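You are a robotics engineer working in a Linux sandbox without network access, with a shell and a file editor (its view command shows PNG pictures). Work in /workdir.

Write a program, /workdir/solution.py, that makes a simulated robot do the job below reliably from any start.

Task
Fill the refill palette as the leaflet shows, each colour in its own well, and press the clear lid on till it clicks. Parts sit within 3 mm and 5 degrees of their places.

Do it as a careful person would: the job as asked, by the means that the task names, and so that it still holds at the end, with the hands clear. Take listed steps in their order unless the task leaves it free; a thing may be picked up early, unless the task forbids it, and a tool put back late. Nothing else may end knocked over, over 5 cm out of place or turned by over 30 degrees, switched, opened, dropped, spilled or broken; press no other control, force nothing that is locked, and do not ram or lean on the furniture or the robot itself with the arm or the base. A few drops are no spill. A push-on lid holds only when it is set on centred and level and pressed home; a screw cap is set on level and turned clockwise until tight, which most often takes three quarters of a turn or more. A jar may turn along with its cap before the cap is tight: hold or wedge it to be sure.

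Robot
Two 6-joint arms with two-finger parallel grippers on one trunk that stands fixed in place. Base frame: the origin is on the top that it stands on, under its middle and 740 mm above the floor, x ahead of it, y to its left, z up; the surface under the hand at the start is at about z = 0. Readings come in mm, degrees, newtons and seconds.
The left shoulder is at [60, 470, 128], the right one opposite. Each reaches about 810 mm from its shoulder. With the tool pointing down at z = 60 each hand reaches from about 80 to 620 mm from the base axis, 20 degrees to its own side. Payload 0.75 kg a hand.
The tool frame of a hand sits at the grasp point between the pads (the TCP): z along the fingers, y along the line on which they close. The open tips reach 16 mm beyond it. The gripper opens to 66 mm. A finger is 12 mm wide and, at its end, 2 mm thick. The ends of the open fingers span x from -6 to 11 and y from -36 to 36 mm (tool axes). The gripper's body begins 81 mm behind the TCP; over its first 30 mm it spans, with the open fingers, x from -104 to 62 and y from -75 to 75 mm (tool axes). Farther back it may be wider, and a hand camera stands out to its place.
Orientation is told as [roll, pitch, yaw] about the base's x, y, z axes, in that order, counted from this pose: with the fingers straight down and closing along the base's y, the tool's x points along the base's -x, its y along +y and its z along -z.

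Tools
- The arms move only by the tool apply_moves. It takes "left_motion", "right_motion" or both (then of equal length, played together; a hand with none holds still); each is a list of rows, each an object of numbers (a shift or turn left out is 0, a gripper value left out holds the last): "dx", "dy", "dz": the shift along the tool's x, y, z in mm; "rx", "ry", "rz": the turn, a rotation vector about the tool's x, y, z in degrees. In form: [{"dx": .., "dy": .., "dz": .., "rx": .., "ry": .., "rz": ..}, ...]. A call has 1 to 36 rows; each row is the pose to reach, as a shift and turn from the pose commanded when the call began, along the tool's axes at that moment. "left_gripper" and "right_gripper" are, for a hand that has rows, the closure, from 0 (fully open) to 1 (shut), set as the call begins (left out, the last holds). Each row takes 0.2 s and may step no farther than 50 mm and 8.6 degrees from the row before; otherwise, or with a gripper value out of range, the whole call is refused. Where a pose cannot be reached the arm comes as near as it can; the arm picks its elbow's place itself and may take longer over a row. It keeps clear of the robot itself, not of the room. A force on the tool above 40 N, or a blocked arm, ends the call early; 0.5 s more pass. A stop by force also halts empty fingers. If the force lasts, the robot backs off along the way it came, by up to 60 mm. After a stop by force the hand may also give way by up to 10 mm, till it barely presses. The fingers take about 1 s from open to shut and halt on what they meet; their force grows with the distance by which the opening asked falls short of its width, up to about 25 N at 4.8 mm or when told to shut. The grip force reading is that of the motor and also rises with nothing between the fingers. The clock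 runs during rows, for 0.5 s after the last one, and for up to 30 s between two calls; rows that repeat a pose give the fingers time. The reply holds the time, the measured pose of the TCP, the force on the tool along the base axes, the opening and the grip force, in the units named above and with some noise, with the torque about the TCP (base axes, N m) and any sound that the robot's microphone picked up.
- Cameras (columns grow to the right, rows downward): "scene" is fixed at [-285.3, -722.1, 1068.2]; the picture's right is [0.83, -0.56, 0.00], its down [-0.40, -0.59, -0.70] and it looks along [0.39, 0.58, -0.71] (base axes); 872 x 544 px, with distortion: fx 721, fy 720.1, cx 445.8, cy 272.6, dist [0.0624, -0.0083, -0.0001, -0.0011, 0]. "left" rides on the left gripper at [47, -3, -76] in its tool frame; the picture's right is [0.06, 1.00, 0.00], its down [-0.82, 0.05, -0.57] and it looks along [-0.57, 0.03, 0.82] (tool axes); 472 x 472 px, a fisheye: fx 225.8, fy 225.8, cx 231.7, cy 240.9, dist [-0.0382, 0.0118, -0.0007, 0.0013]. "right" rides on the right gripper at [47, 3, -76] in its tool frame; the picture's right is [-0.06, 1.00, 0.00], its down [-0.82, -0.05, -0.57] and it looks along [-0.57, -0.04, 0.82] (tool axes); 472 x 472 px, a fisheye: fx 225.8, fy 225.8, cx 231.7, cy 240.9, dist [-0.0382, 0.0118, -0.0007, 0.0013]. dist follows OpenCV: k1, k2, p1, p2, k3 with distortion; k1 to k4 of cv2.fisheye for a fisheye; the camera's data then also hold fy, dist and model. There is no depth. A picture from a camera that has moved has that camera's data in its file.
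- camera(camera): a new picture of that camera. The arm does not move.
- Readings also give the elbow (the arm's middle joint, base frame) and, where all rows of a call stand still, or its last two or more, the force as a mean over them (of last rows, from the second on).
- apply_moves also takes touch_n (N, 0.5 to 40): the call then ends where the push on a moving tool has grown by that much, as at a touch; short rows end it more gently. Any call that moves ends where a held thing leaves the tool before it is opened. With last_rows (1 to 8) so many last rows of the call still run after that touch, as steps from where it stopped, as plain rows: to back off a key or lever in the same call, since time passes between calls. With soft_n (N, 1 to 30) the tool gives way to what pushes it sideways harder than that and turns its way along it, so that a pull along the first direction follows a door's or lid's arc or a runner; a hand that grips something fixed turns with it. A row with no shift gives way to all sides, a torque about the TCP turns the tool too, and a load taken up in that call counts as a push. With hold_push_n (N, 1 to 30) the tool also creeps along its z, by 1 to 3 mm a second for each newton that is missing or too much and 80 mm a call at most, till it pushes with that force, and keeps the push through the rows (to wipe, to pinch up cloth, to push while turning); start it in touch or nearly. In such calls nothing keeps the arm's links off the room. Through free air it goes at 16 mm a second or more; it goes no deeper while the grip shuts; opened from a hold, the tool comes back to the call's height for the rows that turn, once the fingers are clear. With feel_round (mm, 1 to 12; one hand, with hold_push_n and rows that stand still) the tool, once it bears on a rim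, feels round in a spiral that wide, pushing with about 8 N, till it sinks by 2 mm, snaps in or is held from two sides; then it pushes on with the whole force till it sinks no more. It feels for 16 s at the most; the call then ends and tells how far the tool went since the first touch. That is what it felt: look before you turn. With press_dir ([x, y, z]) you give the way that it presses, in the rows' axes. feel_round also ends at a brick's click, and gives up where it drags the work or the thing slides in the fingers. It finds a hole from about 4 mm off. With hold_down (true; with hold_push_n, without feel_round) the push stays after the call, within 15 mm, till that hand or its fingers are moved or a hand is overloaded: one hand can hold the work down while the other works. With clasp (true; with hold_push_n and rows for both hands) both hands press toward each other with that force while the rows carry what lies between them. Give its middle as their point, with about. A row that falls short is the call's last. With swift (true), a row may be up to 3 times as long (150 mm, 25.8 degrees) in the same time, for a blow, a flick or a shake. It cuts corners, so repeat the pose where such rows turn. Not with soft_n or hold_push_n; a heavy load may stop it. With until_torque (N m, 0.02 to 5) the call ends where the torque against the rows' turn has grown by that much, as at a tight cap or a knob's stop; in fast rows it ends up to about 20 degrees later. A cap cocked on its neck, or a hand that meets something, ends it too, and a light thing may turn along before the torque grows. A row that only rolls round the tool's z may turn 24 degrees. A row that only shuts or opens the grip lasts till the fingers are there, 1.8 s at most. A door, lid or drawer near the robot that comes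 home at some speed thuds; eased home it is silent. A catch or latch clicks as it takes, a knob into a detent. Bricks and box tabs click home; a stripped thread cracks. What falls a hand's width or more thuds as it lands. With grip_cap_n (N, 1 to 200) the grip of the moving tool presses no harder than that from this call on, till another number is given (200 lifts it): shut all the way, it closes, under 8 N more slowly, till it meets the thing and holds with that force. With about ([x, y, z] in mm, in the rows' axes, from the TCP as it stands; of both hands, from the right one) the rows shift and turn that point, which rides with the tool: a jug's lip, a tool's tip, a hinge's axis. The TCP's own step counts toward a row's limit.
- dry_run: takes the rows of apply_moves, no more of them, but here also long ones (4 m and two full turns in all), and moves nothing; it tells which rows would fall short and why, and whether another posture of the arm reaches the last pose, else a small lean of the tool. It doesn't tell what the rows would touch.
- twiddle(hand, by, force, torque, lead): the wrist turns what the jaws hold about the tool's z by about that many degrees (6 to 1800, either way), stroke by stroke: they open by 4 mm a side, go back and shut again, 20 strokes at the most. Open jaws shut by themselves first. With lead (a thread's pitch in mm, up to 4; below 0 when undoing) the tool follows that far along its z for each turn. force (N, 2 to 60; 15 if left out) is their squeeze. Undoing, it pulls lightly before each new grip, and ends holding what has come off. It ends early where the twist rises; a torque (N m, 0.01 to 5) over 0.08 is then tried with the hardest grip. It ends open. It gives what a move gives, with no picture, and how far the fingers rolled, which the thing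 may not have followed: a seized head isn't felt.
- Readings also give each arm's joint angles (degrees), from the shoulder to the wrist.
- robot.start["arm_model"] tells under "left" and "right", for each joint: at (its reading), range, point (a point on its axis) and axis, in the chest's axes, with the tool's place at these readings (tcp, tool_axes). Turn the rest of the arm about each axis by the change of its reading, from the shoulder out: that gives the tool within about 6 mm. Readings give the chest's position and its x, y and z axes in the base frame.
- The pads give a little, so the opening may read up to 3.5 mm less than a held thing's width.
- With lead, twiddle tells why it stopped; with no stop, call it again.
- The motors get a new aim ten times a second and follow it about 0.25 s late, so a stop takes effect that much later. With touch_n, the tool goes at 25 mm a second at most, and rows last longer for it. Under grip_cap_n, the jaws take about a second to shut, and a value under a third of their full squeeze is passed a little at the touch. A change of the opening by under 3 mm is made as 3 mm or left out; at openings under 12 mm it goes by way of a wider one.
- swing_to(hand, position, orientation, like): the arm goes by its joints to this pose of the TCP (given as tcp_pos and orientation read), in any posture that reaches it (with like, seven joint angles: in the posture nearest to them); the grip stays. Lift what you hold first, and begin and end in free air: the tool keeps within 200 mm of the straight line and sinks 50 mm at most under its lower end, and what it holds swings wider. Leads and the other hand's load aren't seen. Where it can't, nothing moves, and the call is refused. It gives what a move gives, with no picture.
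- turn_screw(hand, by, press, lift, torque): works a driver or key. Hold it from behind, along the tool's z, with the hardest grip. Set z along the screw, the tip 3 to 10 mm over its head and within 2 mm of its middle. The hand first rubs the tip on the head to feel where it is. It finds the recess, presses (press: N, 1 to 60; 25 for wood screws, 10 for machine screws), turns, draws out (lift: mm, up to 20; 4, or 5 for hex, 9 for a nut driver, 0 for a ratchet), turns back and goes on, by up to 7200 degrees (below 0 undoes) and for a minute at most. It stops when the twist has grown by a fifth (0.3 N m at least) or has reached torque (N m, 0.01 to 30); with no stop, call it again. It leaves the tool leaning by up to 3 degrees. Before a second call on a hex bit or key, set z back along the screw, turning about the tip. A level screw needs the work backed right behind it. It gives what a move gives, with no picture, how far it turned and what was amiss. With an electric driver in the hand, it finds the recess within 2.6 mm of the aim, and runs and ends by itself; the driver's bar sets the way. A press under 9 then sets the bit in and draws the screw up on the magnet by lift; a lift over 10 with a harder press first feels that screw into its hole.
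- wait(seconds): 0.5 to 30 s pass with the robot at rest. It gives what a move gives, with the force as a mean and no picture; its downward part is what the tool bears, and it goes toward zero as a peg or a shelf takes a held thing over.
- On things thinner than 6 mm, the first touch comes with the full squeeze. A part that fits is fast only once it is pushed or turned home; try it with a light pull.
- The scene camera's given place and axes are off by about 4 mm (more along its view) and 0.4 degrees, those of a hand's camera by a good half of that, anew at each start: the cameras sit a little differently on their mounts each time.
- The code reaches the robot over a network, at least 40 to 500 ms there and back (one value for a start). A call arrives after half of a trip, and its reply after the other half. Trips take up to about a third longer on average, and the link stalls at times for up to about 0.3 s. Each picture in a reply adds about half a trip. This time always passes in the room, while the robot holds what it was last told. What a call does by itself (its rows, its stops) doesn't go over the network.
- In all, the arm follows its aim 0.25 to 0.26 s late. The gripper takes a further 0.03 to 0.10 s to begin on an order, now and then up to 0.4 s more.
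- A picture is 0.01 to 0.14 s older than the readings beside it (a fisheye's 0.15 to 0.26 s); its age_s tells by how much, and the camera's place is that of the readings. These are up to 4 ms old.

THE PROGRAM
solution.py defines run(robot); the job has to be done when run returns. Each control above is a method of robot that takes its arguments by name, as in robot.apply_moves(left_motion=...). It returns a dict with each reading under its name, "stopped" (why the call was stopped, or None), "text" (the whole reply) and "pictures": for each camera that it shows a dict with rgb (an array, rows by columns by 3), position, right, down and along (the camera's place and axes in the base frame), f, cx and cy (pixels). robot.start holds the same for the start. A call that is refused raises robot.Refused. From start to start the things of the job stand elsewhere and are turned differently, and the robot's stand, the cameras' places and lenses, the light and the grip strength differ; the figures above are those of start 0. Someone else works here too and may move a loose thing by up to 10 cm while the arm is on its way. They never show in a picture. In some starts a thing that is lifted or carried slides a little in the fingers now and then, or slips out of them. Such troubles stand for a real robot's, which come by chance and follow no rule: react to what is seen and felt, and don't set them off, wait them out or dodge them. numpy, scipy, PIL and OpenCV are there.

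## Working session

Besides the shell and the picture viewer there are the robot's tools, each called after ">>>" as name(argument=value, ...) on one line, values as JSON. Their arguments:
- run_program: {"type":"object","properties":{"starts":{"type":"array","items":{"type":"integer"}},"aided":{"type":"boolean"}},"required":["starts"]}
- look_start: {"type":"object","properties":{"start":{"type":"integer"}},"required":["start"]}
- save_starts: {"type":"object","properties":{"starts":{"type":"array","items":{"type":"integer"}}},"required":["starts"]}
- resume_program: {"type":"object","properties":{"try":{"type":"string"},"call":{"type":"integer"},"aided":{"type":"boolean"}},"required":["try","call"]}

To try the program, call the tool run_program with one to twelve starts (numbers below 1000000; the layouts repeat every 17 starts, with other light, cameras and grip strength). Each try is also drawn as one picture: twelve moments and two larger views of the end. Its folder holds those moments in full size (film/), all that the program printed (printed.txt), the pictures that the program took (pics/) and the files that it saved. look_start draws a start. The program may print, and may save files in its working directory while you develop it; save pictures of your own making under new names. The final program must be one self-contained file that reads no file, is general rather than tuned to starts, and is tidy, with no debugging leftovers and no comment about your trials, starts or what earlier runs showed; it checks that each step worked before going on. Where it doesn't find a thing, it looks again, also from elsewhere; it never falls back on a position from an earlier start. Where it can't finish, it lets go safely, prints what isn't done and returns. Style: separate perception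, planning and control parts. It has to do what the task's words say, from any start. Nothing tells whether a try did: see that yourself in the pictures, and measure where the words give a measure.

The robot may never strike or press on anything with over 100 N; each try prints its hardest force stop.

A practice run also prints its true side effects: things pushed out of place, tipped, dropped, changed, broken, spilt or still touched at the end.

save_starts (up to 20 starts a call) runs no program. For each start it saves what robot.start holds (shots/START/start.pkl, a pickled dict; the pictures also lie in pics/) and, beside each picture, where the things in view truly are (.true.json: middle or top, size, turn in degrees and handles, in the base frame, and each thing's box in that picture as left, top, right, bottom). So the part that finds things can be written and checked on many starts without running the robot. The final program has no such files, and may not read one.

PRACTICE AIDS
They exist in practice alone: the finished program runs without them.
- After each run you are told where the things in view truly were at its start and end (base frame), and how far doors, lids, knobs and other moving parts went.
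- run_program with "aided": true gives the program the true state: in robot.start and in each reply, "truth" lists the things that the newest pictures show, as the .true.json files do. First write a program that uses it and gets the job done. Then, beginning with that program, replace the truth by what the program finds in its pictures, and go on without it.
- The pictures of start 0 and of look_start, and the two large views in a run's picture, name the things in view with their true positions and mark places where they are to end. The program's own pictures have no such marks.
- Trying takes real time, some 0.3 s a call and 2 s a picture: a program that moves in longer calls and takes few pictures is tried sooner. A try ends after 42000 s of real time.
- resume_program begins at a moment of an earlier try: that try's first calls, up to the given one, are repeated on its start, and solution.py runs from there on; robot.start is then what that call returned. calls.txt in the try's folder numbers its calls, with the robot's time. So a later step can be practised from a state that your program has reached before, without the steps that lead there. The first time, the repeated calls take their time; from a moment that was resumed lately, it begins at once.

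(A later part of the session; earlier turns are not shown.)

```bash
cd /workdir; cat src/p2*; cat src/p3*
```

```text
# ======================================================================================
# Perception: pictures and the fitting of edges
# ======================================================================================

GAMMA = 2.2
FISHEYE_FIELD = 1.06                    # radius of the lit circle over the focal length
WOOD_TINT = np.array([0.17, 0.28])      # log(red / green) and log(green / blue) of the table, roughly
BARE_TABLE = ((30.0, 400.0), (-450.0, 450.0))


class Lens:
    def __init__(self, picture):
        self.focal = np.array([picture["f"], picture["fy"]])
        self.centre = np.array([picture["cx"], picture["cy"]])
        self.k = np.array(picture["dist"])
        self.fisheye = picture["model"] == "fisheye"
        self.size = picture["rgb"].shape[:2]

    def project(self, points):
        k = self.k
        if self.fisheye:
            radius = np.hypot(points[..., 0], points[..., 1]) + 1e-12
            angle = np.arctan2(radius, points[..., 2])
            a2 = angle * angle
            scale = angle * (1 + a2 * (k[0] + a2 * (k[1] + a2 * (k[2] + a2 * k[3])))) / radius
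            return points[..., :2] * scale[..., None] * self.focal + self.centre
        depth = np.maximum(points[..., 2], 1e-3)
        x, y = np.clip(points[..., 0] / depth, -1.2, 1.2), np.clip(points[..., 1] / depth, -1.2, 1.2)
        r2 = x * x + y * y
        scale = 1 + r2 * (k[0] + r2 * (k[1] + r2 * k[4]))
        return np.stack([x * scale + 2 * k[2] * x * y + k[3] * (r2 + 2 * x * x),
                         y * scale + k[2] * (r2 + 2 * y * y) + 2 * k[3] * x * y], axis=-1) * self.focal + self.centre

    def free_pixels(self, mount=None, opening=0.0):
        """Pixels that show the room, not the lens's rim or the hand that carries the camera."""
        free = np.zeros(self.size, np.uint8)
        free[2:-2, 2:-2] = 1
        if self.fisheye:
            rows, columns = np.indices(self.size)
            radius = np.hypot(columns - self.centre[0], rows - self.centre[1])
            free[(radius > FISHEYE_FIELD * self.focal[0]) | (rows > self.centre[1] + 0.7 * self.focal[1])] = 0
        if mount is not None:
            corners = FINGER_COVER + (0.0, opening / 2, 0.0)
            rim = np.linspace(corners, np.roll(corners, -1, axis=0), 8, axis=1).reshape(-1, 3)
            for side in (-1, 1):
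                pixels = self.project(apply(invert(mount), rim * (1, side, 1)))
                cv2.fillPoly(free, [np.round(pixels).astype(np.int32)], 0)
        return free


def told_place(picture):
    return pose(picture["position"], nearest_rotation([picture["right"], picture["down"], picture["along"]]))


def grid(x_range, y_range, z, step):
    x, y = np.meshgrid(np.arange(*x_range, step), np.arange(*y_range, step))
    return np.stack([x, y, np.full_like(x, z)], axis=-1)


def look_up(image, pixels, interpolation=cv2.INTER_LINEAR):
    flat = pixels.reshape(len(pixels), -1, 2).astype(np.float32)
    return cv2.remap(image, flat, None, interpolation).reshape(pixels.shape[:-1] + image.shape[2:])


def tint_of(colours):
    logs = np.log(np.maximum(colours, 1e-3))
    return logs[..., :2] - logs[..., 1:]


class View:
    """A picture with the camera's place. Its colours are scaled so that the table is (1, 1, 1).

    tables collects the table's colour from each picture of one camera; their median is used.
    """

    def __init__(self, picture, place, tables, mount=None, opening=0.0):
        self.lens = Lens(picture)
        self.place = place
        self.eye = place[:3, 3]
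        self.free = self.lens.free_pixels(mount, opening)
        self.image = cv2.GaussianBlur(picture["rgb"].astype(np.float32) ** GAMMA, (0, 0), 0.6) ** (1 / GAMMA)
        tables.append(self._table_colour())
        self.image /= np.median(tables, axis=0)
        self.brightest = 255.0 / np.median(tables, axis=0)

    def _table_colour(self):
        colours, seen = self.colours(grid(*BARE_TABLE, 0.0, 4.0))
        colours = colours[seen]
        if len(colours) < 100:
            colours = self.image[self.free > 0][::20]
        colours = colours[colours.mean(axis=1) >= 0.6 * np.percentile(colours.mean(axis=1), 90)]
        tints, tint = tint_of(colours), WOOD_TINT
        for width in (0.12, 0.08, 0.05, 0.04):
            weights = np.exp(-0.5 * np.sum((tints - tint) ** 2, axis=1) / width ** 2) + 1e-9
            tint = weights @ tints / weights.sum()
        level = np.percentile(colours[weights >= 0.3 * weights.max(), 1], 70)
        return max(level, 1.0) * np.exp([tint[0], 0.0, -tint[1]]).astype(np.float32)

    def project(self, points):
        return self.lens.project(apply(invert(self.place), points))

    def shows(self, pixels):
        return look_up(self.free, pixels, cv2.INTER_NEAREST) > 0

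    def colours(self, points):
        pixels = self.project(points)
        return look_up(self.image, pixels), self.shows(pixels)

    def without(self, outline):
        """The same view, blind to whatever lies within these points."""
        view = copy.copy(self)
        view.free = self.free.copy()
        hull = cv2.convexHull(np.round(self.project(outline)).astype(np.int32))
        cv2.fillPoly(view.free, [hull], 0)
        return view


@dataclass
class Fit:
    pose: np.ndarray
    count: int          # number of edge points that lie on an edge of the picture
    support: float      # their share of those in view
    shares: list        # the same for each of the edges
    doubt: np.ndarray   # standard deviation of the shifts and turns along the thing's own axes


def contrast(profiles, mark):
    """How strongly the mark shows along each profile, but for six samples at either end."""
    if mark.style == "face":
        distance = np.linalg.norm(profiles - profiles[:, :3].mean(axis=1, keepdims=True), axis=-1)
        first_change = np.clip(1.3 - distance[:, :-12] / (distance[:, 12:] + 1e-3), 0.0, 1.0)
        return (distance[:, 8:-4] - distance[:, 4:-8]) * first_change
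    signal = profiles @ np.array(mark.cue, np.float32)
    if mark.style == "line":
        return signal[:, 6:-6] - np.maximum(signal[:, :-12], signal[:, 12:])
    return signal[:, 8:-4] - signal[:, 4:-8]


def find_edges(view, edges, reach):
    """Search across each edge point. Gives the pixels found, the directions, and which are in view and found."""
    pixels = view.project(edges.points)
    along = unit(view.project(edges.points + 0.1 * edges.tangents) - pixels)
    across = np.stack([-along[:, 1], along[:, 0]], axis=1)
    step = 0.25
    offsets = np.arange(-reach - 7 * step, reach + 7.5 * step, step)
    line = pixels[:, None] + across[:, None] * offsets[None, :, None]
    profiles = sum(look_up(view.image, line + side * along[:, None]) for side in (-1, 0, 1)) / 3
    offsets, rows = offsets[6:-6], np.arange(len(pixels))
    seen = contrast(profiles, edges.mark)
    peak = np.argmax(seen * (1 - 0.4 * (offsets / reach) ** 2), axis=1).clip(1, len(offsets) - 2)
    strong = seen[rows, peak] > edges.mark.least
    # Blur mixes light, so the edge lies where the change is steepest once the picture's gamma is undone.
    light = contrast(profiles ** GAMMA, edges.mark)
    for _ in range(4):
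        peak = (peak + np.argmax([light[rows, peak + i] for i in (-1, 0, 1)], axis=0) - 1).clip(1, len(offsets) - 2)
    before, top, after = (light[rows, peak + i] for i in (-1, 0, 1))
    offset = offsets[peak] + step * np.clip(0.5 * (before - after) / np.minimum(before - 2 * top + after, -1e-9), -1, 1)
    found = pixels + across * offset[:, None]
    in_view = view.shows(pixels)
    return found, across, in_view, in_view & view.shows(found) & strong & (np.abs(offset) < reach)


def fit_edges(view, edges_for, guess, spread, reaches, expected=None):
    """Move a thing from the guessed pose till its edges lie on those of the picture.

    edges_for gives the edges as seen from an eye in the thing's frame; spread is the standard deviation
    of its pose about the expected one; reaches are the search widths, in pixels, of the rounds.
    """
    expected = guess if expected is None else expected
    state, weight = to_vector(invert(expected) @ guess), 1 / np.asarray(spread, float) ** 2
    for reach in reaches:
        placed = expected @ from_vector(state)
        model = edges_for(apply(invert(placed), view.eye))
        points = np.vstack([edges.points for edges in model])
        searches = [find_edges(view, edges.moved(placed), reach) for edges in model]
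        found, across, in_view, good = (np.concatenate(column) for column in zip(*searches))

        def misses(v):
            return np.sum((view.project(apply(expected @ from_vector(v), points)) - found) * across, axis=1)

        tolerance = max(0.4, reach / 4)
        slope = np.stack([misses(state + d) - misses(state) for d in 0.01 * np.eye(6)], axis=1) / 0.01
        for _ in range(6):
            miss = misses(state)
            trust = good / (1 + (miss / tolerance) ** 2) / (2 * tolerance) ** 2
            information = slope.T @ (slope * trust[:, None]) + np.diag(weight)
            state = state - np.linalg.solve(information, slope.T @ (trust * miss) + weight * state)
    met = good & (np.abs(misses(state)) < 0.7)
    owner = np.repeat(np.arange(len(model)), [len(edges.points) for edges in model])
    shares = np.bincount(owner, met) / np.maximum(np.bincount(owner, in_view), 1)
    return Fit(expected @ from_vector(state), int(met.sum()), met.sum() / max(in_view.sum(), 1), list(shares),
               np.sqrt(np.diag(np.linalg.inv(information))))


def find_mount(picture, told_mount, opening):
    """The camera's true place on the hand, from the fingers in its picture; None if they don't show well."""
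    view = View(picture, told_place(picture), [])
    at_camera = pose(told_mount[:3, 3])
    model = [edges.moved(invert(at_camera)) for edges in finger_edges(opening)]
    guess = view.place @ invert(told_mount) @ at_camera
    fit = fit_edges(view, lambda eye: model, guess, (2.5, 2.5, 3.0, 0.4, 0.4, 0.4), (14, 10, 6, 3, 2, 2))
    return at_camera @ invert(fit.pose) @ view.place if fit.support > 0.7 else None
# ======================================================================================
# Perception: finding and measuring the things
# ======================================================================================

# Standard deviations of a pose (shifts, then turns) before a picture is fitted.
ANYHOW = (30.0, 30.0, 15.0, 5.0, 5.0, 10.0)
ON_TABLE = (15.0, 15.0, 3.0, 0.5, 0.5, 10.0)
LYING = (6.0, 6.0, 6.0, 0.5, 0.5, 8.0)
IN_HAND = (2.0, 2.0, 6.0, 1.0, 1.0, 2.0)
AT_REST = (5.0, 5.0, 1.0, 0.2, 0.2, 3.0)
SLIDE = np.array([0.6, 0.6, 3.0])            # of a part in the fingers, sideways and down

WOOD = ((1.0, 1.0, 1.0),)
PRINT_HAZE = np.array([0.19, 0.21, 0.23])    # what the leaflet's drawing of the lid adds to the colours
PRINT_STRENGTH = 0.56


def about(centre, radius):
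    return (centre[0] - radius, centre[0] + radius), (centre[1] - radius, centre[1] + radius)


def stencil(half, yaw, step, margin=0.0, is_round=False):
    """A thing's footprint, grown by the margin, as a kernel for a map with this step."""
    reach = int(np.ceil((np.hypot(*half) + 12.0) / step))
    x, y = np.meshgrid(*[np.arange(-reach, reach + 1) * step] * 2)
    along, across = np.abs(np.stack([x, y], axis=-1) @ turn((0.0, 0.0, yaw))[:2, :2]).transpose(2, 0, 1)
    outside = np.hypot(x, y) - half[0] if is_round else np.maximum(along - half[0], across - half[1])
    return np.clip((margin - outside) / step + 0.5, 0.0, 1.0).astype(np.float32)


def covered_mean(values, seen, kernel):
    """Mean of the values in view under the kernel, and the share of it that is in view."""
    kernel = kernel / kernel.sum()
    share = cv2.filter2D(seen, -1, kernel, borderType=cv2.BORDER_CONSTANT)
    return cv2.filter2D(values * seen, -1, kernel, borderType=cv2.BORDER_CONSTANT) / np.maximum(share, 1e-3), share


def best_matches(like, seen, points, half, yaws, border, count, is_round=False):
    """Places where a footprint is like the thing and its border is not: (score, x, y, yaw), best first."""
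    step = points[0, 1, 0] - points[0, 0, 0]
    like, seen = like.astype(np.float32), seen.astype(np.float32)
    scores = []
    for yaw in yaws:
        inside, inside_share = covered_mean(like, seen, stencil(half, yaw, step, -1.0, is_round))
        ring = stencil(half, yaw, step, border, is_round) - stencil(half, yaw, step, 1.0, is_round)
        around, around_share = covered_mean(like, seen, ring)
        scores.append((inside - around) * np.clip(np.minimum(inside_share, around_share) / 0.5, 0.0, 1.0) ** 2)
    best, best_yaw = np.max(scores, axis=0), np.argmax(scores, axis=0)
    matches = []
    for _ in range(count):
        index = np.unravel_index(np.argmax(best), best.shape)
        if best[index] <= 0:
            break
        matches.append((float(best[index]), points[index][0], points[index][1], yaws[best_yaw[index]]))
        best[np.linalg.norm(points - points[index], axis=-1) < max(min(half), 12.0)] = 0.0
    return matches


def likeness(view, colours, references, shade=0.55):
    """From 0 to 1, how like one of the references each colour is; shade counts less than glare."""
    def features(values):
        level = values.mean(axis=-1, keepdims=True)
        return tint_of(values + 0.01 + 0.05 * level), np.log(level[..., 0] + 0.05)

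    tint, level = features(colours)
    scores = []
    for reference in references:
        own_tint, own_level = features(np.minimum(reference, view.brightest))
        tint_miss = np.linalg.norm(tint - own_tint, axis=-1) / (0.045 + 0.2 * np.linalg.norm(own_tint))
        level_miss = (level - own_level) / np.where(level < own_level, shade, 0.2)
        scores.append(np.exp(-0.5 * (tint_miss ** 2 + level_miss ** 2)))
    return np.max(scores, axis=0)


def bare_table(view, area):
    """Points of the table, and how far each is from anything that isn't bare wood in this view."""
    step = 3.0
    points = grid(*area, 0.0, step)
    colours, seen = view.colours(points)
    bare = cv2.medianBlur(np.uint8(seen & (likeness(view, colours, WOOD, shade=1.0) > 0.1)), 3)
    return points, step * cv2.distanceTransform(np.pad(bare, 1), cv2.DIST_L2, 3)[1:-1, 1:-1]


def track_palette(view, guess, contents, spread):
    return fit_edges(view, lambda eye: palette_edges(eye, *contents), guess, spread, (5, 3, 2, 2), levelled(guess, 0.0))


def home_in_on_palette(view, guess, contents, spread):
    """Fits of the palette, either way round, from a rough guess."""
    rough = fit_edges(view, insert_edges, guess, spread, (20, 14, 9, 6, 4)).pose
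    return [track_palette(view, rough @ flat_pose(0.0, 0.0, 0.0, half_turn), contents, spread) for half_turn in (0, 180)]


def best_palette(fits):
    return max((fit for fit in fits if fit.support > 0.52 and fit.count > 70), key=lambda fit: fit.count, default=None)


def search_palette(view, area, contents, spread):
    """The palette anywhere in the area; None if nothing there fits. An end of it may be hidden."""
    points = grid(*area, PALETTE_HEIGHT - 3.0, 3.0)
    colours, seen = view.colours(points)
    darkness = np.clip((0.6 - colours[..., 0]) / 0.25, 0.0, 1.0)
    guesses = [flat_pose(x, y, 0.0, yaw) @ pose((along, 0.0, 0.0))
               for score, x, y, yaw in best_matches(darkness, seen, points, INSERT_HALF, np.arange(0, 180, 4), 11.0, 2)
               for along in (0.0, -30.0, 30.0) if score > 0.15]
    return best_palette(fit for guess in guesses for fit in home_in_on_palette(view, guess, contents, spread))


def follow_palette(view, last, contents):
    """The palette where it last lay, or else nearby; None if it doesn't show."""
    fits = [track_palette(view, last, contents, AT_REST)]
    if fits[0].support < 0.65:
        spread = np.maximum(AT_REST, (15.0, 15.0, 0.0, 0.0, 0.0, 8.0))
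        found = search_palette(view, about(last[:3, 3], 230.0), contents, spread)
        fits += home_in_on_palette(view, last, contents, spread) + ([] if found is None else [found])
    return best_palette(fits)


def face_colours(view, shape, placed):
    x, y = np.meshgrid(*(np.linspace(-0.55, 0.55, 7) * half for half in shape.face))
    colours, seen = view.colours(apply(placed, np.stack([x, y, np.full_like(x, shape.height)], axis=-1)))
    return colours[seen]


def track_part(view, kind, guess, spread, reaches=(6, 4, 3, 2, 2)):
    """The part near the guessed pose; None unless its outline, and a refill's colour, show there."""
    if kind.shape is LID:
        fit = fit_edges(view, lambda eye: lid_edges(), guess, spread, reaches)
        return fit if fit.support > 0.35 and fit.count > 80 else None
    fit = fit_edges(view, lambda eye: face_edges(eye, kind.shape), guess, spread, reaches)
    colours = face_colours(view, kind.shape, fit.pose)
    if len(colours) < 10 or likeness(view, colours, kind.colours, shade=1.5).mean() < 0.25:
        return None
    return fit if fit.support > 0.45 and fit.count >= 12 else None


def standing_out(colours):
    """From 0 to 1, how much each colour of a map differs from the usual one around it."""
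    usual = cv2.medianBlur(np.uint8(np.clip(100 * colours, 0, 255)), 37) / 100
    return np.clip(np.linalg.norm(colours - usual, axis=-1) / (0.25 * np.linalg.norm(usual, axis=-1) + 0.02), 0.0, 1.0)


def part_matches(view, kind, area, floor, count):
    """Places where the part's top, or the lid's knob, might lie by its colour: (score, pose), best first."""
    shape = kind.shape
    points = grid(*area, floor + shape.height - shape.face_depth / 3, 1.5)
    colours, seen = view.colours(points)
    like = likeness(view, colours, kind.colours) * (standing_out(colours) if shape is LID else 1.0)
    is_round = shape in (ROUND_PAN, LID)
    yaws = np.zeros(1) if is_round else np.arange(0.0, shape.period, 10.0)
    matches = best_matches(like, seen, points, shape.face, yaws, 7.0, count, is_round)
    return [(score, flat_pose(x, y, floor, yaw)) for score, x, y, yaw in matches if score > 0.12]


def lid_about_knob(view, placed):
    """The pose turned so that most of the lid's rim shows."""
    def showing(turned):
        return sum(find_edges(view, edges.moved(turned), 2.5)[3].sum() for edges in lid_edges())

    return max((placed @ flat_pose(0.0, 0.0, 0.0, yaw) for yaw in range(0, 180, 2)), key=showing)


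def shows_whole(shape, fit):
    """Whether a long thing's ends show, so that the fit can't have slid along it."""
    if shape is LID:
        return fit.count > 130 and np.sort(np.maximum(fit.shares[:4], fit.shares[4:]))[1] > 0.4
    return shape.period != 180.0 or min(fit.shares[:2]) > 0.25


def search_part(view, kind, area, floor, allowed):
    """The part anywhere in the area, lying at about this height; None if it doesn't show."""
    best_score, best = 0.0, None
    for score, guess in part_matches(view, kind, area, floor, 5):
        if score > best_score and allowed(guess):
            guess = lid_about_knob(view, guess) if kind.shape is LID else guess
            fit = track_part(view, kind, guess, LYING, (5, 4, 3, 2, 2) if view.lens.fisheye else (2, 2))
            if fit is not None and shows_whole(kind.shape, fit) and score * fit.support > best_score:
                best_score, best = score * fit.support, fit
    return best


def at_height(view, shape, placed, z):
    """The pose, slid along the line of sight to this height."""
    ray = apply(placed, (0.0, 0.0, LID_LINE_HEIGHT if shape is LID else shape.height)) - view.eye
    return pose(ray * (z - placed[2, 3]) / ray[2]) @ placed


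def track_held(view, kind, expected):
    """The part in the fingers, which may have slid down in them; None if it doesn't show."""
    fits = (track_part(view, kind, raised(expected, -slide), IN_HAND, (4, 3, 2, 2))
            for slide in np.arange(0.0, kind.shape.grip_depth, 3.5))
    best = max((fit for fit in fits if fit is not None and shows_whole(kind.shape, fit)),
               key=lambda fit: fit.count, default=None)
    return best or search_part(view, kind, about(expected[:3, 3], 45.0), expected[2, 3],
                               lambda guess: is_near(guess, expected, 25.0, 360.0))


def height_after_slide(view, shape, seen, expected):
    """Only the lid is large enough to show its distance. A refill is put where it has had to slide the least."""
    if shape is LID:
        return seen[2, 3]
    level = at_height(view, shape, seen, expected[2, 3])
    shift = pose_change(level, expected)[:3] / SLIDE
    rate = pose_change(at_height(view, shape, level, level[2, 3] + 1.0), level)[:3] / SLIDE
    return expected[2, 3] - shift @ rate / (rate @ rate)


def stands_on_wood(view, shape, placed):
    around = box_edges((0.0, 0.0, 0.0), np.add(shape.half, 7.0), None, 3.0, 0.0)
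    colours, seen = view.colours(apply(placed, np.vstack([side.points for side in around])))
    return np.sum(seen & (likeness(view, colours, WOOD, shade=1.5) > 0.1)) > 0.4 * seen.sum()


def crossing(sights, shape):
    """Where the part stands, from the (eye, pose) of two views: where their lines of sight to its top meet."""
    eyes = np.array([eye for eye, _ in sights])
    rays = unit(np.array([apply(placed, (0.0, 0.0, shape.height)) for _, placed in sights]) - eyes)
    across = np.eye(3) - rays[:, :, None] * rays[:, None, :]
    top = np.linalg.solve(across.sum(axis=0), np.einsum("nij,nj->i", across, eyes))
    rotation = sights[-1][1][:3, :3]
    return pose(top - rotation[:, 2] * shape.height, rotation)


def resting_pose(view, shape, seen, first_eye, first):
    """Where the part lies, from this view and a first one, whose height was only that of the likely floor."""
    if shape is LID:
        return levelled(seen, seen[2, 3])
    height = crossing([(first_eye, first), (view.eye, seen)], shape)[2, 3]
    if abs(height - first[2, 3]) < 2.8 or height < 0:
        height = (height + first[2, 3]) / 2
    return levelled(at_height(view, shape, seen, height), height)


def shows_at(view, kind, placed):
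    fit = track_part(view, kind, placed, LYING)
    return fit is not None and is_near(at_height(view, kind.shape, fit.pose, placed[2, 3]), placed, 2.5, 5.0)


def search_leaflet(view, area):
    """The leaflet with its lower edge anywhere in the area, facing the robot; None if it doesn't show."""
    step = 10.0
    feet = grid(*area, 0.0, step).reshape(-1, 1, 3)
    inside, outside = (np.vstack([side.points[::2] for side in leaflet_edges(margin)]) for margin in (-step, step))
    best_score, best = 0.0, None
    for yaw in range(-126, -53, 3):
        facing = pose(rotation=turn((0.0, 0.0, yaw)) @ turn((LEAFLET_SLOPE, 0.0, 0.0)))
        (paper, seen), (beyond, seen_too) = (view.colours(feet + apply(facing, ring)) for ring in (inside, outside))
        scores = np.sum(np.clip(paper[..., 2] - beyond[..., 2], -0.2, 0.2) * seen * seen_too, axis=1)
        if scores.max() > best_score:
            best_score, best = scores.max(), pose(feet[np.argmax(scores), 0]) @ facing
    if best is None:
        return None
    fit = fit_edges(view, lambda eye: leaflet_edges(), best, (10.0, 5.0, 10.0, 1.0, 3.0, 1.0), (10, 7, 4, 3, 2))
    return fit if fit.support > 0.45 and fit.count > 20 else None


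def read_leaflet(view, leaflet):
    """Which refill the view from above shows in each well; None if it isn't clear."""
    frame = box_edges((0.0, 0.0, 0.0), np.multiply(PALETTE_HALF, DIAGRAM_SCALE), PRINT_END, 4.0, 4.0)
    fit = fit_edges(view, lambda eye: frame, leaflet @ pose(DIAGRAM_CENTRE), (6.0, 6.0, 6.0, 1.0, 1.0, 2.0), (9, 6, 4, 2))
    margin = box_edges((0.0, 0.0, 0.0), np.multiply(PALETTE_HALF, DIAGRAM_SCALE) + 6.0, None, 4.0, 0.0)
    paper, seen = view.colours(apply(fit.pose, np.vstack([side.points for side in margin])))
    if fit.support < 0.6 or seen.mean() < 0.6:
        return None
    light = np.median(paper[seen].mean(axis=1))
    misses = np.full((len(WELLS), len(REFILLS)), 9.0)
    for row, well in enumerate(WELLS):
        spots = grid(*about((well.x, well.y), 0.5 * well.shape.face[1]), 0.0, 1.0)
        colours, seen = view.colours(apply(fit.pose, spots * DIAGRAM_SCALE))
        if seen.mean() < 0.4:
            return None
        printed = np.median(colours[seen], axis=0) / light
        for column, kind in enumerate(REFILLS):
            if kind.shape is well.shape:
                misses[row, column] = np.linalg.norm(printed - PRINT_HAZE - PRINT_STRENGTH * np.array(kind.colours[0]))
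    rows, columns = linear_sum_assignment(misses)
    if misses[rows, columns].max() > 0.22 or np.any(columns != misses.argmin(axis=1)):
        return None
    return [REFILLS[column] for column in columns]
```

```bash
cd /workdir; cat src/p4*; cat src/p5*
```

```text
# ======================================================================================
# Planning: the arm's kinematics
# ======================================================================================

DRIVEN_JOINTS = [0, 1, 3, 4, 5, 6]
SWIVEL, SHOULDER, ELBOW, FOREARM, WRIST, ROLL = range(6)
EASY_POSTURE = np.array([0.0, 20.0, 50.0, 0.0, 110.0, 0.0])


class Chain:
    """One arm as its joint readings describe it."""

    def __init__(self, start, hand):
        model = start["arm_model"][hand]
        chest = pose(start["chest position"], nearest_rotation(start["chest axes"]))
        self.zero = np.array(model["at"])[DRIVEN_JOINTS]
        self.limits = np.array(model["range"])[DRIVEN_JOINTS]
        self.axes = unit(np.array(model["axis"])[DRIVEN_JOINTS]) @ chest[:3, :3].T
        self.points = apply(chest, np.array(model["point"])[DRIVEN_JOINTS])
        self.tool = chest @ pose(model["tcp"], nearest_rotation(model["tool_axes"]))
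        self.yaw_rates = np.round(self.jacobian(EASY_POSTURE)[5])
        self.length = np.linalg.norm(np.diff(self.points[[SHOULDER, ELBOW, WRIST]], axis=0), axis=1).sum()
        self.wrist = apply(invert(self.tool), self.points[WRIST])

    def _links(self, joints):
        frames = [np.eye(4)]
        for axis, point, angle in zip(self.axes, self.points, joints - self.zero):
            rotation = turn(axis * angle)
            frames.append(frames[-1] @ pose(point - rotation @ point, rotation))
        return np.array(frames[1:])

    def forward(self, joints):
        return self._links(joints)[-1] @ self.tool

    def pivots(self, joints):
        """The axes of the joints and a point on each."""
        links = self._links(joints)
        return (np.einsum("nij,nj->ni", links[:, :3, :3], self.axes),
                np.einsum("nij,nj->ni", links[:, :3, :3], self.points) + links[:, :3, 3])

    def jacobian(self, joints, point=None):
        """Shift of a point of the tool (the TCP if none is given) and turn, for a degree of each joint."""
        axes, points = self.pivots(joints)
        point = self.forward(joints)[:3, 3] if point is None else point
        return np.vstack([np.radians(np.cross(axes, point - points)).T, axes.T])

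    def bearing(self, point):
        return float(np.degrees(np.arctan2(point[1] - self.points[SWIVEL, 1], point[0] - self.points[SWIVEL, 0])))

    def _posture_towards(self, goal):
        joints = EASY_POSTURE.copy()
        swivel = self.bearing(goal[:3, 3]) - self.bearing(self.forward(joints)[:3, 3])
        joints[SWIVEL] = wrap(swivel) * self.yaw_rates[SWIVEL]
        joints[ROLL] = wrap(yaw_of(goal) - yaw_of(self.forward(joints))) * self.yaw_rates[ROLL]
        return joints

    def inverse(self, goal, near=None):
        joints = self._posture_towards(goal) if near is None else np.array(near, float)
        for _ in range(30):
            step = np.linalg.lstsq(self.jacobian(joints), pose_change(goal, self.forward(joints)), rcond=1e-6)[0]
            joints += step / max(1.0, np.abs(step).max() / 25.0)
            if np.abs(step).max() < 1e-3:
                break
        return joints

    def room(self, goal):
        """How far this pose is from a joint's limit (degrees) or the arm's full stretch (mm); below 0 if beyond."""
        slack = self.length - np.linalg.norm(apply(goal, self.wrist) - self.points[SHOULDER])
        if slack < 0:
            return slack
        joints = self.inverse(goal)
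        if np.abs(pose_change(goal, self.forward(joints))).max() > 0.1:
            return -1.0
        return min(slack, np.min([joints - self.limits[:, 0], self.limits[:, 1] - joints]))


class Calibration:
    """Where the hand truly is: the offsets of the joint readings, fitted to views of the palette."""
    SPREAD = np.array([3.0, 0.5, 0.5, 3.0, 2.0, 4.0, 2.0])      # of the six offsets and the lift
    NOISE = np.array([0.3, 0.3, 0.3, 0.1, 0.1, 0.1])
    ANCHOR_DOUBT = np.array([8.0, 8.0, 1.5])

    def __init__(self, chain):
        self.chain = chain
        self.offsets, self.lift = np.zeros(6), 0.0
        self.sightings = []

    def tool(self, joints):
        return raised(self.chain.forward(joints + self.offsets), self.lift)

    def joints(self, goal, near=None):
        seed = None if near is None else near + self.offsets
        return self.chain.inverse(raised(goal, -self.lift), seed) - self.offsets

    def add(self, joints, fit, anchor):
        """Take in a view of the palette, which the other cameras put at the anchor. Gives the palette's pose."""
        in_tool = invert(self.tool(joints)) @ fit.pose
        self.sightings.append((joints, in_tool, np.hypot(fit.doubt, self.NOISE)))
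        start = np.r_[self.offsets, self.lift]
        best = least_squares(self._misses, start, args=(anchor,), loss="cauchy", f_scale=2.0, x_scale=self.SPREAD).x
        self.offsets, self.lift = best[:6], best[6]
        return levelled(self.tool(joints) @ in_tool, 0.0)

    def _misses(self, values, anchor):
        """The palette lies flat on the table in every view, and in most it lies where it lay in the last."""
        misses, last = [values / self.SPREAD], anchor
        for index, (joints, in_tool, doubt) in enumerate(self.sightings):
            palette = raised(self.chain.forward(joints + values[:6]), values[6]) @ in_tool
            flat = levelled(palette, 0.0)
            misses.append((to_vector(invert(flat) @ palette) / doubt)[2:5])
            misses.append(to_vector(invert(last) @ flat)[[0, 1, 5]] / (doubt[[0, 1, 5]] if index else self.ANCHOR_DOUBT))
            last = flat
        return np.concatenate(misses)
# ======================================================================================
# Planning: what lies where, and how the hand gets at it
# ======================================================================================

APPROACH_GAP = 5.0         # between each open finger and the part
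RELEASE_GAP = 3.0
CAMERA_OFFSET = 47.0       # from the fingers to the hand's camera, along the tool's x
LOOK_HEIGHT = 45.0         # of the fingertips over their place on the part
LOOKOUT_HEIGHT = 125.0
CARRY_HEIGHT = 38.0        # of a carried part's underside
PASSING_HEIGHT = 55.0      # of empty fingertips on a long way
LEAST_ROOM = 7.0
HAND_BODY = (((-21.0, 0.0, -81.0), (83.0, 28.0)), ((0.0, 0.0, -81.0), (28.0, 75.0)))    # middles and half sizes
LEAFLET_GAP = 12.0
TRUNK_GAP = 20.0           # between the hand's outline and the trunk's axis
TURNING_RADIUS = 175.0     # from the trunk's axis, beyond which the hand can turn any way


@dataclass(eq=False)
class Part:
    kind: Kind
    well: Well = None
    pose: np.ndarray = None     # where it was last seen
    seat: np.ndarray = None     # in the palette's frame, once it sits in its well
    blocked: tuple = ()         # yaws of the tool at which the fingers didn't get down beside it


@dataclass
class Load:
    """A part in the fingers."""
    part: Part
    held: np.ndarray            # in the tool's frame
    origin: np.ndarray          # where it was taken from

    @property
    def base(self):
        """The middle of its underside, in the tool's frame."""
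        return self.held[:3, 3]


class Scene:
    """Where the things were last seen."""

    def __init__(self):
        self.refills = [Part(kind) for kind in REFILLS]
        self.lid = Part(CLEAR_LID, LID_WELL)
        self.palette = self.leaflet = None

    def contents(self, but=None):
        """The palette's empty wells, and the shapes and poses of what sits in the others."""
        seated = [part for part in self.refills if part.seat is not None]
        taken = [part.well for part in seated] + [but]
        return [well for well in WELLS if well not in taken], [(part.kind.shape, part.seat) for part in seated]

    def on_palette(self, placed):
        return self.palette is not None and footprint_distance(self.palette, PALETTE_HALF, placed[:3, 3]) < 0

    def on_lid(self, placed):
        return self.lid.pose is not None and footprint_distance(self.lid.pose, LID.half, placed[:3, 3]) < 0

    def at_knob(self, placed):
        return self.lid.pose is not None and footprint_distance(self.lid.pose, LID.face, placed[:3, 3]) < 12.0

    def behind_leaflet(self, placed):
        if self.leaflet is None:
            return False
        across, _, ahead = apply(invert(self.leaflet), placed[:3, 3])
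        return ahead < 0 and abs(across) < LEAFLET_HALF[0] + 40.0

    def in_the_open(self, placed):
        return not (self.on_palette(placed) or self.on_lid(placed) or self.behind_leaflet(placed))

    def obstacles(self, but):
        """What stands on the table: (pose, half sizes, whether it is round, height of its top)."""
        found = [] if self.palette is None else [(self.palette, PALETTE_HALF, False, PALETTE_HEIGHT)]
        for part in self.refills + [self.lid]:
            placed, shape = part.pose if part.seat is None else self.palette @ part.seat, part.kind.shape
            if part is not but and placed is not None:
                found.append((placed, shape.half, not shape.period, placed[2, 3] + shape.height))
        return found

    def leaflet_gap(self, tool):
        """How far the hand's body stays in front of the leaflet."""
        if self.leaflet is None:
            return np.inf
        return min(apply(invert(self.leaflet) @ tool, box_corners(*box))[:, 2].min() for box in HAND_BODY)

    def in_free_air(self, tool):
        """The pose, drawn back from the trunk and the leaflet till the hand can turn any way."""
        outward = tool[:3, 3] * (1, 1, 0)
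        tool = pose(unit(outward) * max(0.0, TURNING_RADIUS - np.linalg.norm(outward))) @ tool
        gap = min(self.leaflet_gap(tool @ flat_pose(0.0, 0.0, 0.0, yaw)) for yaw in range(0, 360, 15))
        if gap > LEAFLET_GAP:
            return tool
        away = self.leaflet[:3, 2] * (1, 1, 0)
        return pose(away / (away @ away) * (LEAFLET_GAP - gap)) @ tool


def footprint_distance(placed, half, points, is_round=False):
    """How far the nearest of the points lies outside a thing's footprint; below 0 if inside."""
    local = apply(invert(levelled(placed, 0.0)), np.atleast_2d(points))[:, :2]
    if is_round:
        return np.linalg.norm(local, axis=1).min() - half[0]
    outside = np.abs(local) - half
    return np.min(np.linalg.norm(np.maximum(outside, 0.0), axis=1) + np.minimum(outside.max(axis=1), 0.0))


def finger_gap(tool, opening, obstacles):
    feet = apply(tool, [[x, side * (opening / 2 + y), FINGERTIP[2]]
                        for x in (-6.0, 2.5, 11.0) for y in (0.0, 5.0) for side in (-1, 1)])
    return min((footprint_distance(placed, half, feet, is_round)
                for placed, half, is_round, top in obstacles if top > feet[:, 2].mean() + 1.0), default=np.inf)


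def trunk_gap(tool):
    return min(footprint_distance(tool @ pose(middle), half, (0.0, 0.0, 0.0)) for middle, half in HAND_BODY)


def well_pose(well):
    """Of a part that sits in the well, in the palette's frame."""
    return pose((well.x, well.y, PALETTE_HEIGHT - well.shape.seat_depth))


def turns_alike(shape):
    return [flat_pose(0.0, 0.0, 0.0, yaw) for yaw in np.arange(0.0, 360.0, shape.period or 20.0)]


def holds(shape):
    """Poses of the part in the tool's frame, the best first. The lid's round knob also lets the hand lean."""
    ways = [(yaw, pitch) for yaw in (90, 0) for pitch in (0, 15, -15, 30, -30)] if shape is LID else [(0, 0)]
    between_pads = pose(FINGERTIP - (0.0, 0.0, shape.grip_depth / 2))
    to_underside = pose((0.0, 0.0, shape.grip_depth / 2 - shape.height))
    return [between_pads @ pose(rotation=turn((0, pitch, 0)) @ TOOL_DOWN @ turn((0, 0, yaw))) @ to_underside
            for yaw, pitch in ways]


def look_pose(grasp):
    """From here the camera looks straight down on what the fingers will grasp."""
    upright = down_pose(*grasp[:3, 3], yaw_of(grasp))
    return raised(upright @ pose((-CAMERA_OFFSET, 0.0, 0.0)), LOOK_HEIGHT)


def merit(arm, scene, part, tools, finger_room):
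    """How well the arm can take up these poses, the first with its fingers beside the part; None if it can't."""
    from_trunk = min(trunk_gap(tool) for tool in tools)
    if from_trunk < TRUNK_GAP or min(scene.leaflet_gap(tool) for tool in tools) < LEAFLET_GAP:
        return None
    room = min(arm.chain.room(tool) for tool in tools)
    if room < LEAST_ROOM:
        return None
    gap = finger_gap(tools[0], part.kind.shape.grip_width + 2 * finger_room, scene.obstacles(part))
    turning = abs(wrap(yaw_of(tools[0]) - yaw_of(arm.tool)))
    return min(room, 25.0) / 10 + min(from_trunk, 60.0) / 10 + min(gap, 5.0) - turning / 120


def best_of(options):
    """The best of some (merit, option), leaving out those with no merit; None if none is left."""
    return max((each for each in options if each[0] is not None), key=lambda each: each[0], default=(None, None))[1]


def plan_grasp(arm, scene, part, placed, held):
    """The part's pose, turned to the look-alike that is best for taking it in this hold; None if out of reach."""
    options = []
    for turned in turns_alike(part.kind.shape):
        tool = placed @ turned @ invert(held)
        score = merit(arm, scene, part, [tool, raised(tool, CARRY_HEIGHT), look_pose(tool)], APPROACH_GAP)
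        if score is not None:
            score -= 8.0 * sum(abs(wrap(yaw_of(tool) - yaw, 180.0)) < 35.0 for yaw in part.blocked)
        options.append((score, placed @ turned))
    return best_of(options)


def plan_placing(arm, scene, part, held):
    """The part's pose in the palette's frame, turned so that the hand has room and its camera overlooks the palette."""
    options = []
    for turned in turns_alike(part.kind.shape):
        seat = well_pose(part.well) @ turned
        tool = scene.palette @ seat @ invert(held)
        score = merit(arm, scene, part, [tool, raised(tool, CARRY_HEIGHT)], RELEASE_GAP)
        if score is not None:
            score += 2.5 * tool[:3, 0] @ scene.palette[:3, :3] @ unit(seat[:3, 3] * (-1, -1, 0))
        options.append((score, seat))
    return best_of(options)


def plan_taking(arms, scene, part):
    """An arm, a hold and the part's pose for it: if possible such that the part can be put in place with them."""
    second_best = None
    for held in holds(part.kind.shape):
        for arm in arms:
            placed = plan_grasp(arm, scene, part, part.pose, held)
            if placed is not None and plan_placing(arm, scene, part, held) is not None:
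                return arm, held, placed
            if placed is not None and second_best is None:
                second_best = arm, held, placed
    return second_best


def plan_handover(giver, taker, scene, load, table):
    """A pose for the load on the bare table, in reach of both arms; None if there is none."""
    (points, bare), shape = table, load.part.kind.shape
    step = points[0, 1, 0] - points[0, 0, 0]
    options = []
    for yaw in np.arange(0.0, 360.0, 30.0):
        footprint = np.uint8(stencil(shape.half, yaw, step, 0.0, not shape.period) > 0.5)
        around = cv2.erode(bare, footprint, borderValue=0.0)[::5, ::5]
        for (x, y, _), margin in zip(points[::5, ::5][around > 14.0], around[around > 14.0]):
            options.append((min(margin, 30.0) + min(np.hypot(x, y), TURNING_RADIUS) / 4 - abs(y) / 10, x, y, yaw))
    for _, x, y, yaw in sorted(options, reverse=True)[:150]:
        spot = flat_pose(x, y, 0.0, yaw)
        tool = spot @ invert(load.held)
        if (merit(giver, scene, load.part, [tool, raised(tool, CARRY_HEIGHT)], RELEASE_GAP) is not None
                and plan_grasp(taker, scene, load.part, spot, holds(shape)[0]) is not None):
            return spot
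    return None


def within_reach(arm, tool):
    """The pose, drawn towards the arm's shoulder as far as it takes."""
    inward = unit((arm.chain.points[SHOULDER] - tool[:3, 3]) * (1, 1, 0))
    for _ in range(20):
        if arm.chain.room(tool) >= LEAST_ROOM:
            break
        tool = pose(10.0 * inward) @ tool
    return tool


def parked(arm):
    return down_pose(*(arm.chain.points[SHOULDER, :2] + (270.0, 0.0)), 225.0, 0.0)


def lookout_over(arm, scene, point, yaw):
    return within_reach(arm, scene.in_free_air(down_pose(*point[:2], LOOKOUT_HEIGHT, yaw)))


def lookouts(arm, scene):
    """Poses from which the arm's camera overlooks its half of the work area."""
    side = np.sign(arm.chain.points[SHOULDER, 1])
    return [lookout_over(arm, scene, (x, side * y), side * yaw)
            for x, y, yaw in ((200, 170, 0), (320, 220, 0), (320, 20, 0), (180, 0, 0), (210, 330, 0), (260, 200, -90))]


def palette_views(arm, scene):
    """Poses that show the palette from several sides and distances."""
    bearing = arm.chain.bearing(scene.palette[:3, 3])
    views = []
    for yaw, height, back in ((0, 110, 0), (80, 75, 30), (-80, 90, 50), (-20, 70, 80)):
        position = scene.palette[:3, 3] - turn((0.0, 0.0, bearing)) @ (back, 0.0, 0.0)
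        tool = down_pose(*position[:2], height, bearing + yaw) @ pose((-35.0, 0.0, 0.0))
        views.append(within_reach(arm, scene.in_free_air(tool)))
    return views


def reading_views(arm, scene):
    """Poses that show the leaflet, close up if it is known where it stands."""
    side = np.sign(arm.chain.points[SHOULDER, 1])
    target = np.array([340.0, 0.0, 60.0]) if scene.leaflet is None else apply(scene.leaflet, DIAGRAM_CENTRE)
    rotations = [turn((0.0, 0.0, -side * yaw)) @ turn((0.0, -pitch, 0.0)) @ TOOL_DOWN for yaw, pitch in ((10, 35), (25, 25))]
    views = [pose(target - rotation[:, 2] * distance, rotation) for rotation, distance in zip(rotations, (110.0, 135.0))]
    return [tool for tool in views if arm.chain.room(tool) >= LEAST_ROOM and scene.leaflet_gap(tool) > LEAFLET_GAP]


def route(scene, start, goal, load):
    """Poses that lead the tool, with its load if it has one, over everything to the goal."""
    lowest = FINGERTIP if load is None else load.base
    radius = max(45.0, 0.0 if load is None else np.hypot(*load.part.kind.shape.half) + 10.0)

    def above(tool, height):
        return raised(tool, max(0.0, height - apply(tool, lowest)[2]))

    long_way = not is_near(start, goal, 70.0, 25.0)
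    stops = [above(tool, PASSING_HEIGHT if long_way and load is None else CARRY_HEIGHT) for tool in (start, goal)]
    if long_way:
        stops[1:1] = [scene.in_free_air(tool) for tool in stops]
    line = np.vstack([np.linspace(first[:3, 3], last[:3, 3], 20) for first, last in zip(stops, stops[1:])])
    tops = [top for placed, half, _, top in scene.obstacles(None if load is None else load.part)
            if footprint_distance(placed, half, line) < radius]
    kept = [goal]
    for tool in reversed([above(tool, max(tops, default=0.0) + 12.0) for tool in stops]):
        if min(np.linalg.norm(pose_change(tool, other)) for other in (kept[0], start)) > 4.0:
            kept.insert(0, tool)
    return kept
```

```bash
cd /workdir; cat src/p6*; cat dev/wrap.py
```

```text
# ======================================================================================
# Control
# ======================================================================================

ROW_KEYS = ("dx", "dy", "dz", "rx", "ry", "rz")
MOST_ROWS = 36
FRICTION_BAND = np.array([0.2, 0.8, 0.38, 0.2, 0.24, 0.2])   # how far a joint's aim must lead to move it
STIFFNESS = np.array([80.0, 500.0, 425.0, 19.0, 70.0, 19.5])  # N m a radian


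class Setback(Exception):
    """A step didn't work, and may be tried again."""


class Arm:
    """One arm. Goals are true poses of the tool; the soft joints are led so that they come to rest there."""

    def __init__(self, robot, hand):
        self.robot, self.hand = robot, hand
        self.chain = Chain(robot.start, hand)
        self.calibration = Calibration(self.chain)
        self.trim = {1: np.zeros(6), -1: np.zeros(6)}
        self.tables, self.clicked = [], False
        self._read(robot.start)
        self.mount = invert(self.read_pose) @ told_place(robot.start["pictures"][hand])
        self.aim = self.joints + self._rest_lead(self.joints)

    @property
    def tool(self):
        return self.calibration.tool(self.joints)

    def height_of(self, point):
        return apply(self.tool, point)[2]

    def _read(self, reply):
        def reading(name):
            return np.array(reply[f"{self.hand}_{name}"])

        rotation = Rotation.from_euler("xyz", reading("orientation"), degrees=True).as_matrix() @ TOOL_DOWN
        self.read_pose = pose(reading("tcp_pos"), rotation)
        self.joints = self.chain.inverse(self.read_pose, reading("joint angles")[DRIVEN_JOINTS])
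        self.opening = float(reading("opening"))
        self.clicked |= any(sound in str(reply.get("heard")) for sound in ("snap", "click"))

    def _sag(self, joints):
        points = self.chain.pivots(joints)[1]
        outward = unit((points[WRIST] - points[SHOULDER]) * (1, 1, 0))
        elbow, wrist = (points[[ELBOW, WRIST]] - points[SHOULDER]) @ outward
        return np.array([0.0, -0.0011 * (elbow + 1.7 * wrist), -0.0017 * (wrist - elbow), 0.0, 0.0, 0.0])

    def _rest_lead(self, joints):
        """The lead of the aim at which no joint creeps."""
        return self._sag(joints) + (self.trim[1] + self.trim[-1]) / 2

    def _push_lead(self, joints, directions):
        """The lead that moves the joints with a direction and leaves the others at rest."""
        up, down = self._sag(joints) + self.trim[1] + FRICTION_BAND, self._sag(joints) + self.trim[-1] - FRICTION_BAND
        return np.where(directions > 0, up, np.where(directions < 0, down, (up + down) / 2))

    def _follow(self, aims, opening=None):
        """Play a list of aims for the joints, one in each row; long steps are divided."""
        options = {} if opening is None else {f"{self.hand}_gripper": 1 - opening / FULL_OPENING}
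        steps = []
        for before, aim in zip([self.aim] + aims, aims):
            change = pose_change(self.chain.forward(aim), self.chain.forward(before))
            count = int(max(np.linalg.norm(change[:3]) / 45.0, np.linalg.norm(change[3:]) / 8.0)) + 1
            steps += list(np.linspace(before, aim, count + 1)[1:])
        for first in range(0, len(steps), MOST_ROWS):
            origin = invert(self.chain.forward(self.aim))
            part = steps[first:first + MOST_ROWS]
            rows = [dict(zip(ROW_KEYS, to_vector(origin @ self.chain.forward(aim)).tolist())) for aim in part]
            reply = self.robot.apply_moves(**{f"{self.hand}_motion": rows}, **options)
            self._read(reply)
            self.aim = self.joints if reply["stopped"] else part[-1]
            if reply["stopped"]:
                raise Setback(f"the {self.hand} arm stopped: {reply['stopped']}")

    def take_up(self):
        """Rise a little by an absolute command, so that the aim is known again."""
        joints = self.calibration.joints(raised(self.tool, 6.0), self.joints)
        aim = joints + self._rest_lead(joints)
        command = self.chain.forward(aim)
        orientation = Rotation.from_matrix(command[:3, :3] @ TOOL_DOWN).as_euler("xyz", degrees=True)
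        self._read(self.robot.swing_to(hand=self.hand, position=command[:3, 3].tolist(),
                                       orientation=orientation.tolist(), like=np.insert(joints, 2, 0.0).tolist()))
        self.aim = aim

    def _straight(self, first, goal, step):
        """Joint angles along a straight line, with a soft start and end."""
        last = self.calibration.joints(goal)
        start = self.calibration.tool(first)
        spin = (last - first) @ self.chain.yaw_rates
        spin += wrap(yaw_of(goal) - yaw_of(start) - spin)
        lean = turn_vector(turn((0.0, 0.0, -spin)) @ goal[:3, :3] @ start[:3, :3].T)
        shift = goal[:3, 3] - start[:3, 3]
        count = int(np.ceil(np.pi / 2 * max(np.linalg.norm(shift) / step, np.hypot(spin, np.linalg.norm(lean)) / 7.5, 1)))
        path = [first]
        for share in (1 - np.cos(np.pi * np.arange(1, count + 1) / count)) / 2:
            rotation = turn((0.0, 0.0, spin * share)) @ turn(lean * share) @ start[:3, :3]
            path.append(self.calibration.joints(pose(start[:3, 3] + shift * share, rotation), path[-1]))
        return path[1:]

    def travel(self, *goals, step=35.0, opening=None):
        path = [self.joints]
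        for goal in goals:
            path += self._straight(path[-1], goal, step)
        aims = [joints + self._push_lead(joints, np.sign(joints - before)) for before, joints in zip(path, path[1:])]
        self._follow(aims + [aims[-1], path[-1] + self._rest_lead(path[-1])], opening)
        if not is_near(self.tool, goals[-1], 20.0, 8.0):
            raise Setback(f"the {self.hand} arm fell short")

    def _nudge(self, target, directions, learn=True):
        """Move only the joints with a direction to the target, and learn how much lead that takes."""
        ends = np.where(directions != 0, target, self.joints)
        self._follow([ends + self._push_lead(ends, directions)] * 2 + [ends + self._rest_lead(ends)])
        if learn:
            short = 0.4 * np.clip(target - self.joints, -FRICTION_BAND, FRICTION_BAND)
            for direction, trim in self.trim.items():
                trim[:] = np.clip(trim + short * (directions == direction), -FRICTION_BAND / 2, FRICTION_BAND / 2)

    def settle(self, goal, point, play, twist, above):
        """Come to rest so that, when the shoulder alone lowers the tool, this point of it meets its goal.

        play (mm) and twist (degrees) are the errors allowed; above is the height at which to wait.
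        """
        target = self.calibration.joints(goal, self.joints)
        slope = self.chain.jacobian(target + self.calibration.offsets, apply(goal, point))
        target[SHOULDER] += above / slope[2, SHOULDER]
        on_arrival = slope - np.outer(slope[:, SHOULDER], slope[2]) / slope[2, SHOULDER]
        allowed = np.array([play, play, above / 2, 1.2, 1.2, twist])
        effect = np.vstack([on_arrival[:2], slope[2], on_arrival[3:]]) / allowed[:, None]
        for tries in range(16):
            miss = target - self.joints
            error = effect @ miss
            if max(np.hypot(*error[:2]), np.abs(error[2:]).max()) < 1 + tries / 16:
                return
            blame = np.linalg.norm(effect, axis=0) * np.abs(miss)
            self._nudge(target, np.sign(miss) * (blame >= min(0.45, blame.max())), learn=tries > 0)
        raise Setback(f"the {self.hand} arm doesn't come to rest where it should")

    def sink(self, point, height, within):
        """Lower a point of the tool by the shoulder alone, till it is at the height or held up. Gives its lowest."""
        directions, extra, lowest = np.eye(6)[SHOULDER], 0.0, self.height_of(point)
        while lowest > height + within and extra < 2.0:
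            drop = min(self.height_of(point) - height, 9.0) + extra
            rate = self.chain.jacobian(self.joints, apply(self.read_pose, point))[2, SHOULDER]
            self._nudge(self.joints - directions * drop / rate, -directions * np.sign(rate), False)
            extra = extra + 1.1 if self.height_of(point) > lowest - 0.4 else 0.0
            lowest = min(lowest, self.height_of(point))
        return lowest

    def press(self, forces):
        """Push straight down with each force in turn, till one after a click."""
        start = self.joints
        lead = np.degrees(-np.degrees(self.chain.jacobian(start)[2]) / 1000 / STIFFNESS)
        try:
            for force in forces:
                last = self.clicked
                self._follow([start + self._push_lead(start, np.sign(lead) * (force * np.abs(lead) > 0.05))
                              + force * lead] * 3)
                if last:
                    break
        except Setback:
            self.take_up()
        self._follow([self.joints + self._rest_lead(self.joints)] * 2)

    def grip(self, opening):
        self._follow([self.aim] * (3 if opening else 6), opening)

    def find_camera(self):
        mount = find_mount(self._picture(), self.mount, self.opening)
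        self.mount = self.mount if mount is None else mount
        return mount is not None

    def _picture(self):
        return self.robot.camera(camera=self.hand)["pictures"][self.hand]

    def look(self):
        return View(self._picture(), self.tool @ self.mount, self.tables, self.mount, self.opening)

# ---- practice logging (not part of the final program)
import pickle as _pickle, traceback as _tb, time as _time
_LOG=[];_NOTES=[]
import dataclasses as _dc
def _plain(x):
    if _dc.is_dataclass(x): return {f.name:_plain(getattr(x,f.name)) for f in _dc.fields(x)}
    if isinstance(x,(list,tuple)): return [_plain(y) for y in x]
    if isinstance(x,dict): return {k:_plain(y) for k,y in x.items()}
    if isinstance(x,np.ndarray): return x.copy()
    return x if isinstance(x,(int,float,str,bool,type(None),np.generic)) else type(x).__name__
def note(kind,**kw): _NOTES.append((len(_LOG)-1,kind,_plain(kw)))
class _Spy:
    def __init__(s,r):
        s._r=r;s.start=r.start;s.Refused=r.Refused;s._rec('start',{},r.start)
    def _rec(s,name,kw,rep):
        rep=dict(rep)
        if rep.get('pictures'):
            for p in rep['pictures'].values(): p['call']=len(_LOG)
            rep['pictures']={k:{a:(cv2.imencode('.png',b)[1] if a=='rgb' else b) for a,b in p.items()} for k,p in rep['pictures'].items()}
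        _LOG.append((name,kw,rep))
    def __getattr__(s,name):
        def call(**kw):
            rep=getattr(s._r,name)(**kw);s._rec(name,kw,rep);return rep
        return call
def _spy_fn(name,summary):
    f=globals()[name]
    def g(*a,**k):
        r=f(*a,**k);note(name,**summary(r,*a,**k));return r
    globals()[name]=g
def _spy_m(cls,name,summary,before=False):
    f=getattr(cls,name)
    def g(self,*a,**k):
        if before: note(name,**summary(None,self,*a,**k));return f(self,*a,**k)
        n=len(_LOG);r=f(self,*a,**k);note(name,calls=len(_LOG)-n,**summary(r,self,*a,**k));return r
    setattr(cls,name,g)
_spy_fn('track_part',lambda r,v,k,g,*a:dict(part=k.name,guess=g,fit=r))
_spy_fn('search_part',lambda r,v,k,area,floor,al:dict(part=k.name,area=area,floor=floor,fit=r))
_spy_fn('follow_palette',lambda r,v,last,c,*a:dict(last=last,fit=r,seated=[(LID.height and s.half,p) for s,p in c[1]]))
_spy_fn('crossing',lambda r,s,sh:dict(pose=r))
_spy_fn('resting_pose',lambda r,v,sh,seen,e,first:dict(pose=r,first=first,seen=seen))
_spy_m(Arm,'look',lambda r,s:dict(hand=s.hand,place=r.place,mount=s.mount,opening=s.opening,tool=s.tool))
_spy_m(Arm,'sink',lambda r,s,p,h,w:dict(left=r-h,height=h,at=apply(s.tool,p)))
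_spy_m(Arm,'settle',lambda r,s,*a:dict())
_spy_m(Arm,'press',lambda r,s,*a:dict(click=s.clicked,tool=s.tool))
_spy_m(Arm,'find_camera',lambda r,s:dict(ok=r))
_spy_m(Job,'calibrate',lambda r,s,a:dict(hand=a.hand,off=a.calibration.offsets,lift=a.calibration.lift,n=len(a.calibration.sightings),pal=s.scene.palette))
_spy_m(Job,'survey',lambda r,s:dict(pal=s.scene.palette,lid=s.scene.lid.pose,leaflet=s.scene.leaflet,hints={p.kind.name:p.pose for p in s.scene.refills},read=len(s.wanted())))
_spy_m(Job,'put_in_place',lambda r,s,p:dict(part=p.kind.name),True)
_spy_m(Job,'pick_up',lambda r,s,p:dict(part=p.kind.name,hand=s.arm.hand,held=s.load.held,opening=s.arm.opening))
_spy_m(Job,'line_up',lambda r,s,n:dict(target=r,held=s.load.held))
_spy_m(Job,'check_seated',lambda r,s,p:dict(seat=p.seat,well=well_pose(p.well)))
_spy_m(Job,'recover',lambda r,s:dict(),True)
_spy_m(Job,'hand_over',lambda r,s:dict(),True)
_run=run
def run(robot):
    t=_time.time()
    try: _run(_Spy(robot))
    except Exception: print(_tb.format_exc()[-1500:])
    finally:
        _pickle.dump((_LOG,_NOTES),open('log.pkl','wb'))
        print('calls',len(_LOG),'pics',sum(l[0]=='camera' for l in _LOG),'real',int(_time.time()-t),'cpu',int(_time.process_time()))
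def truth(rep,name):
    for t in rep['truth']:
        if name in t['name']: return t
```

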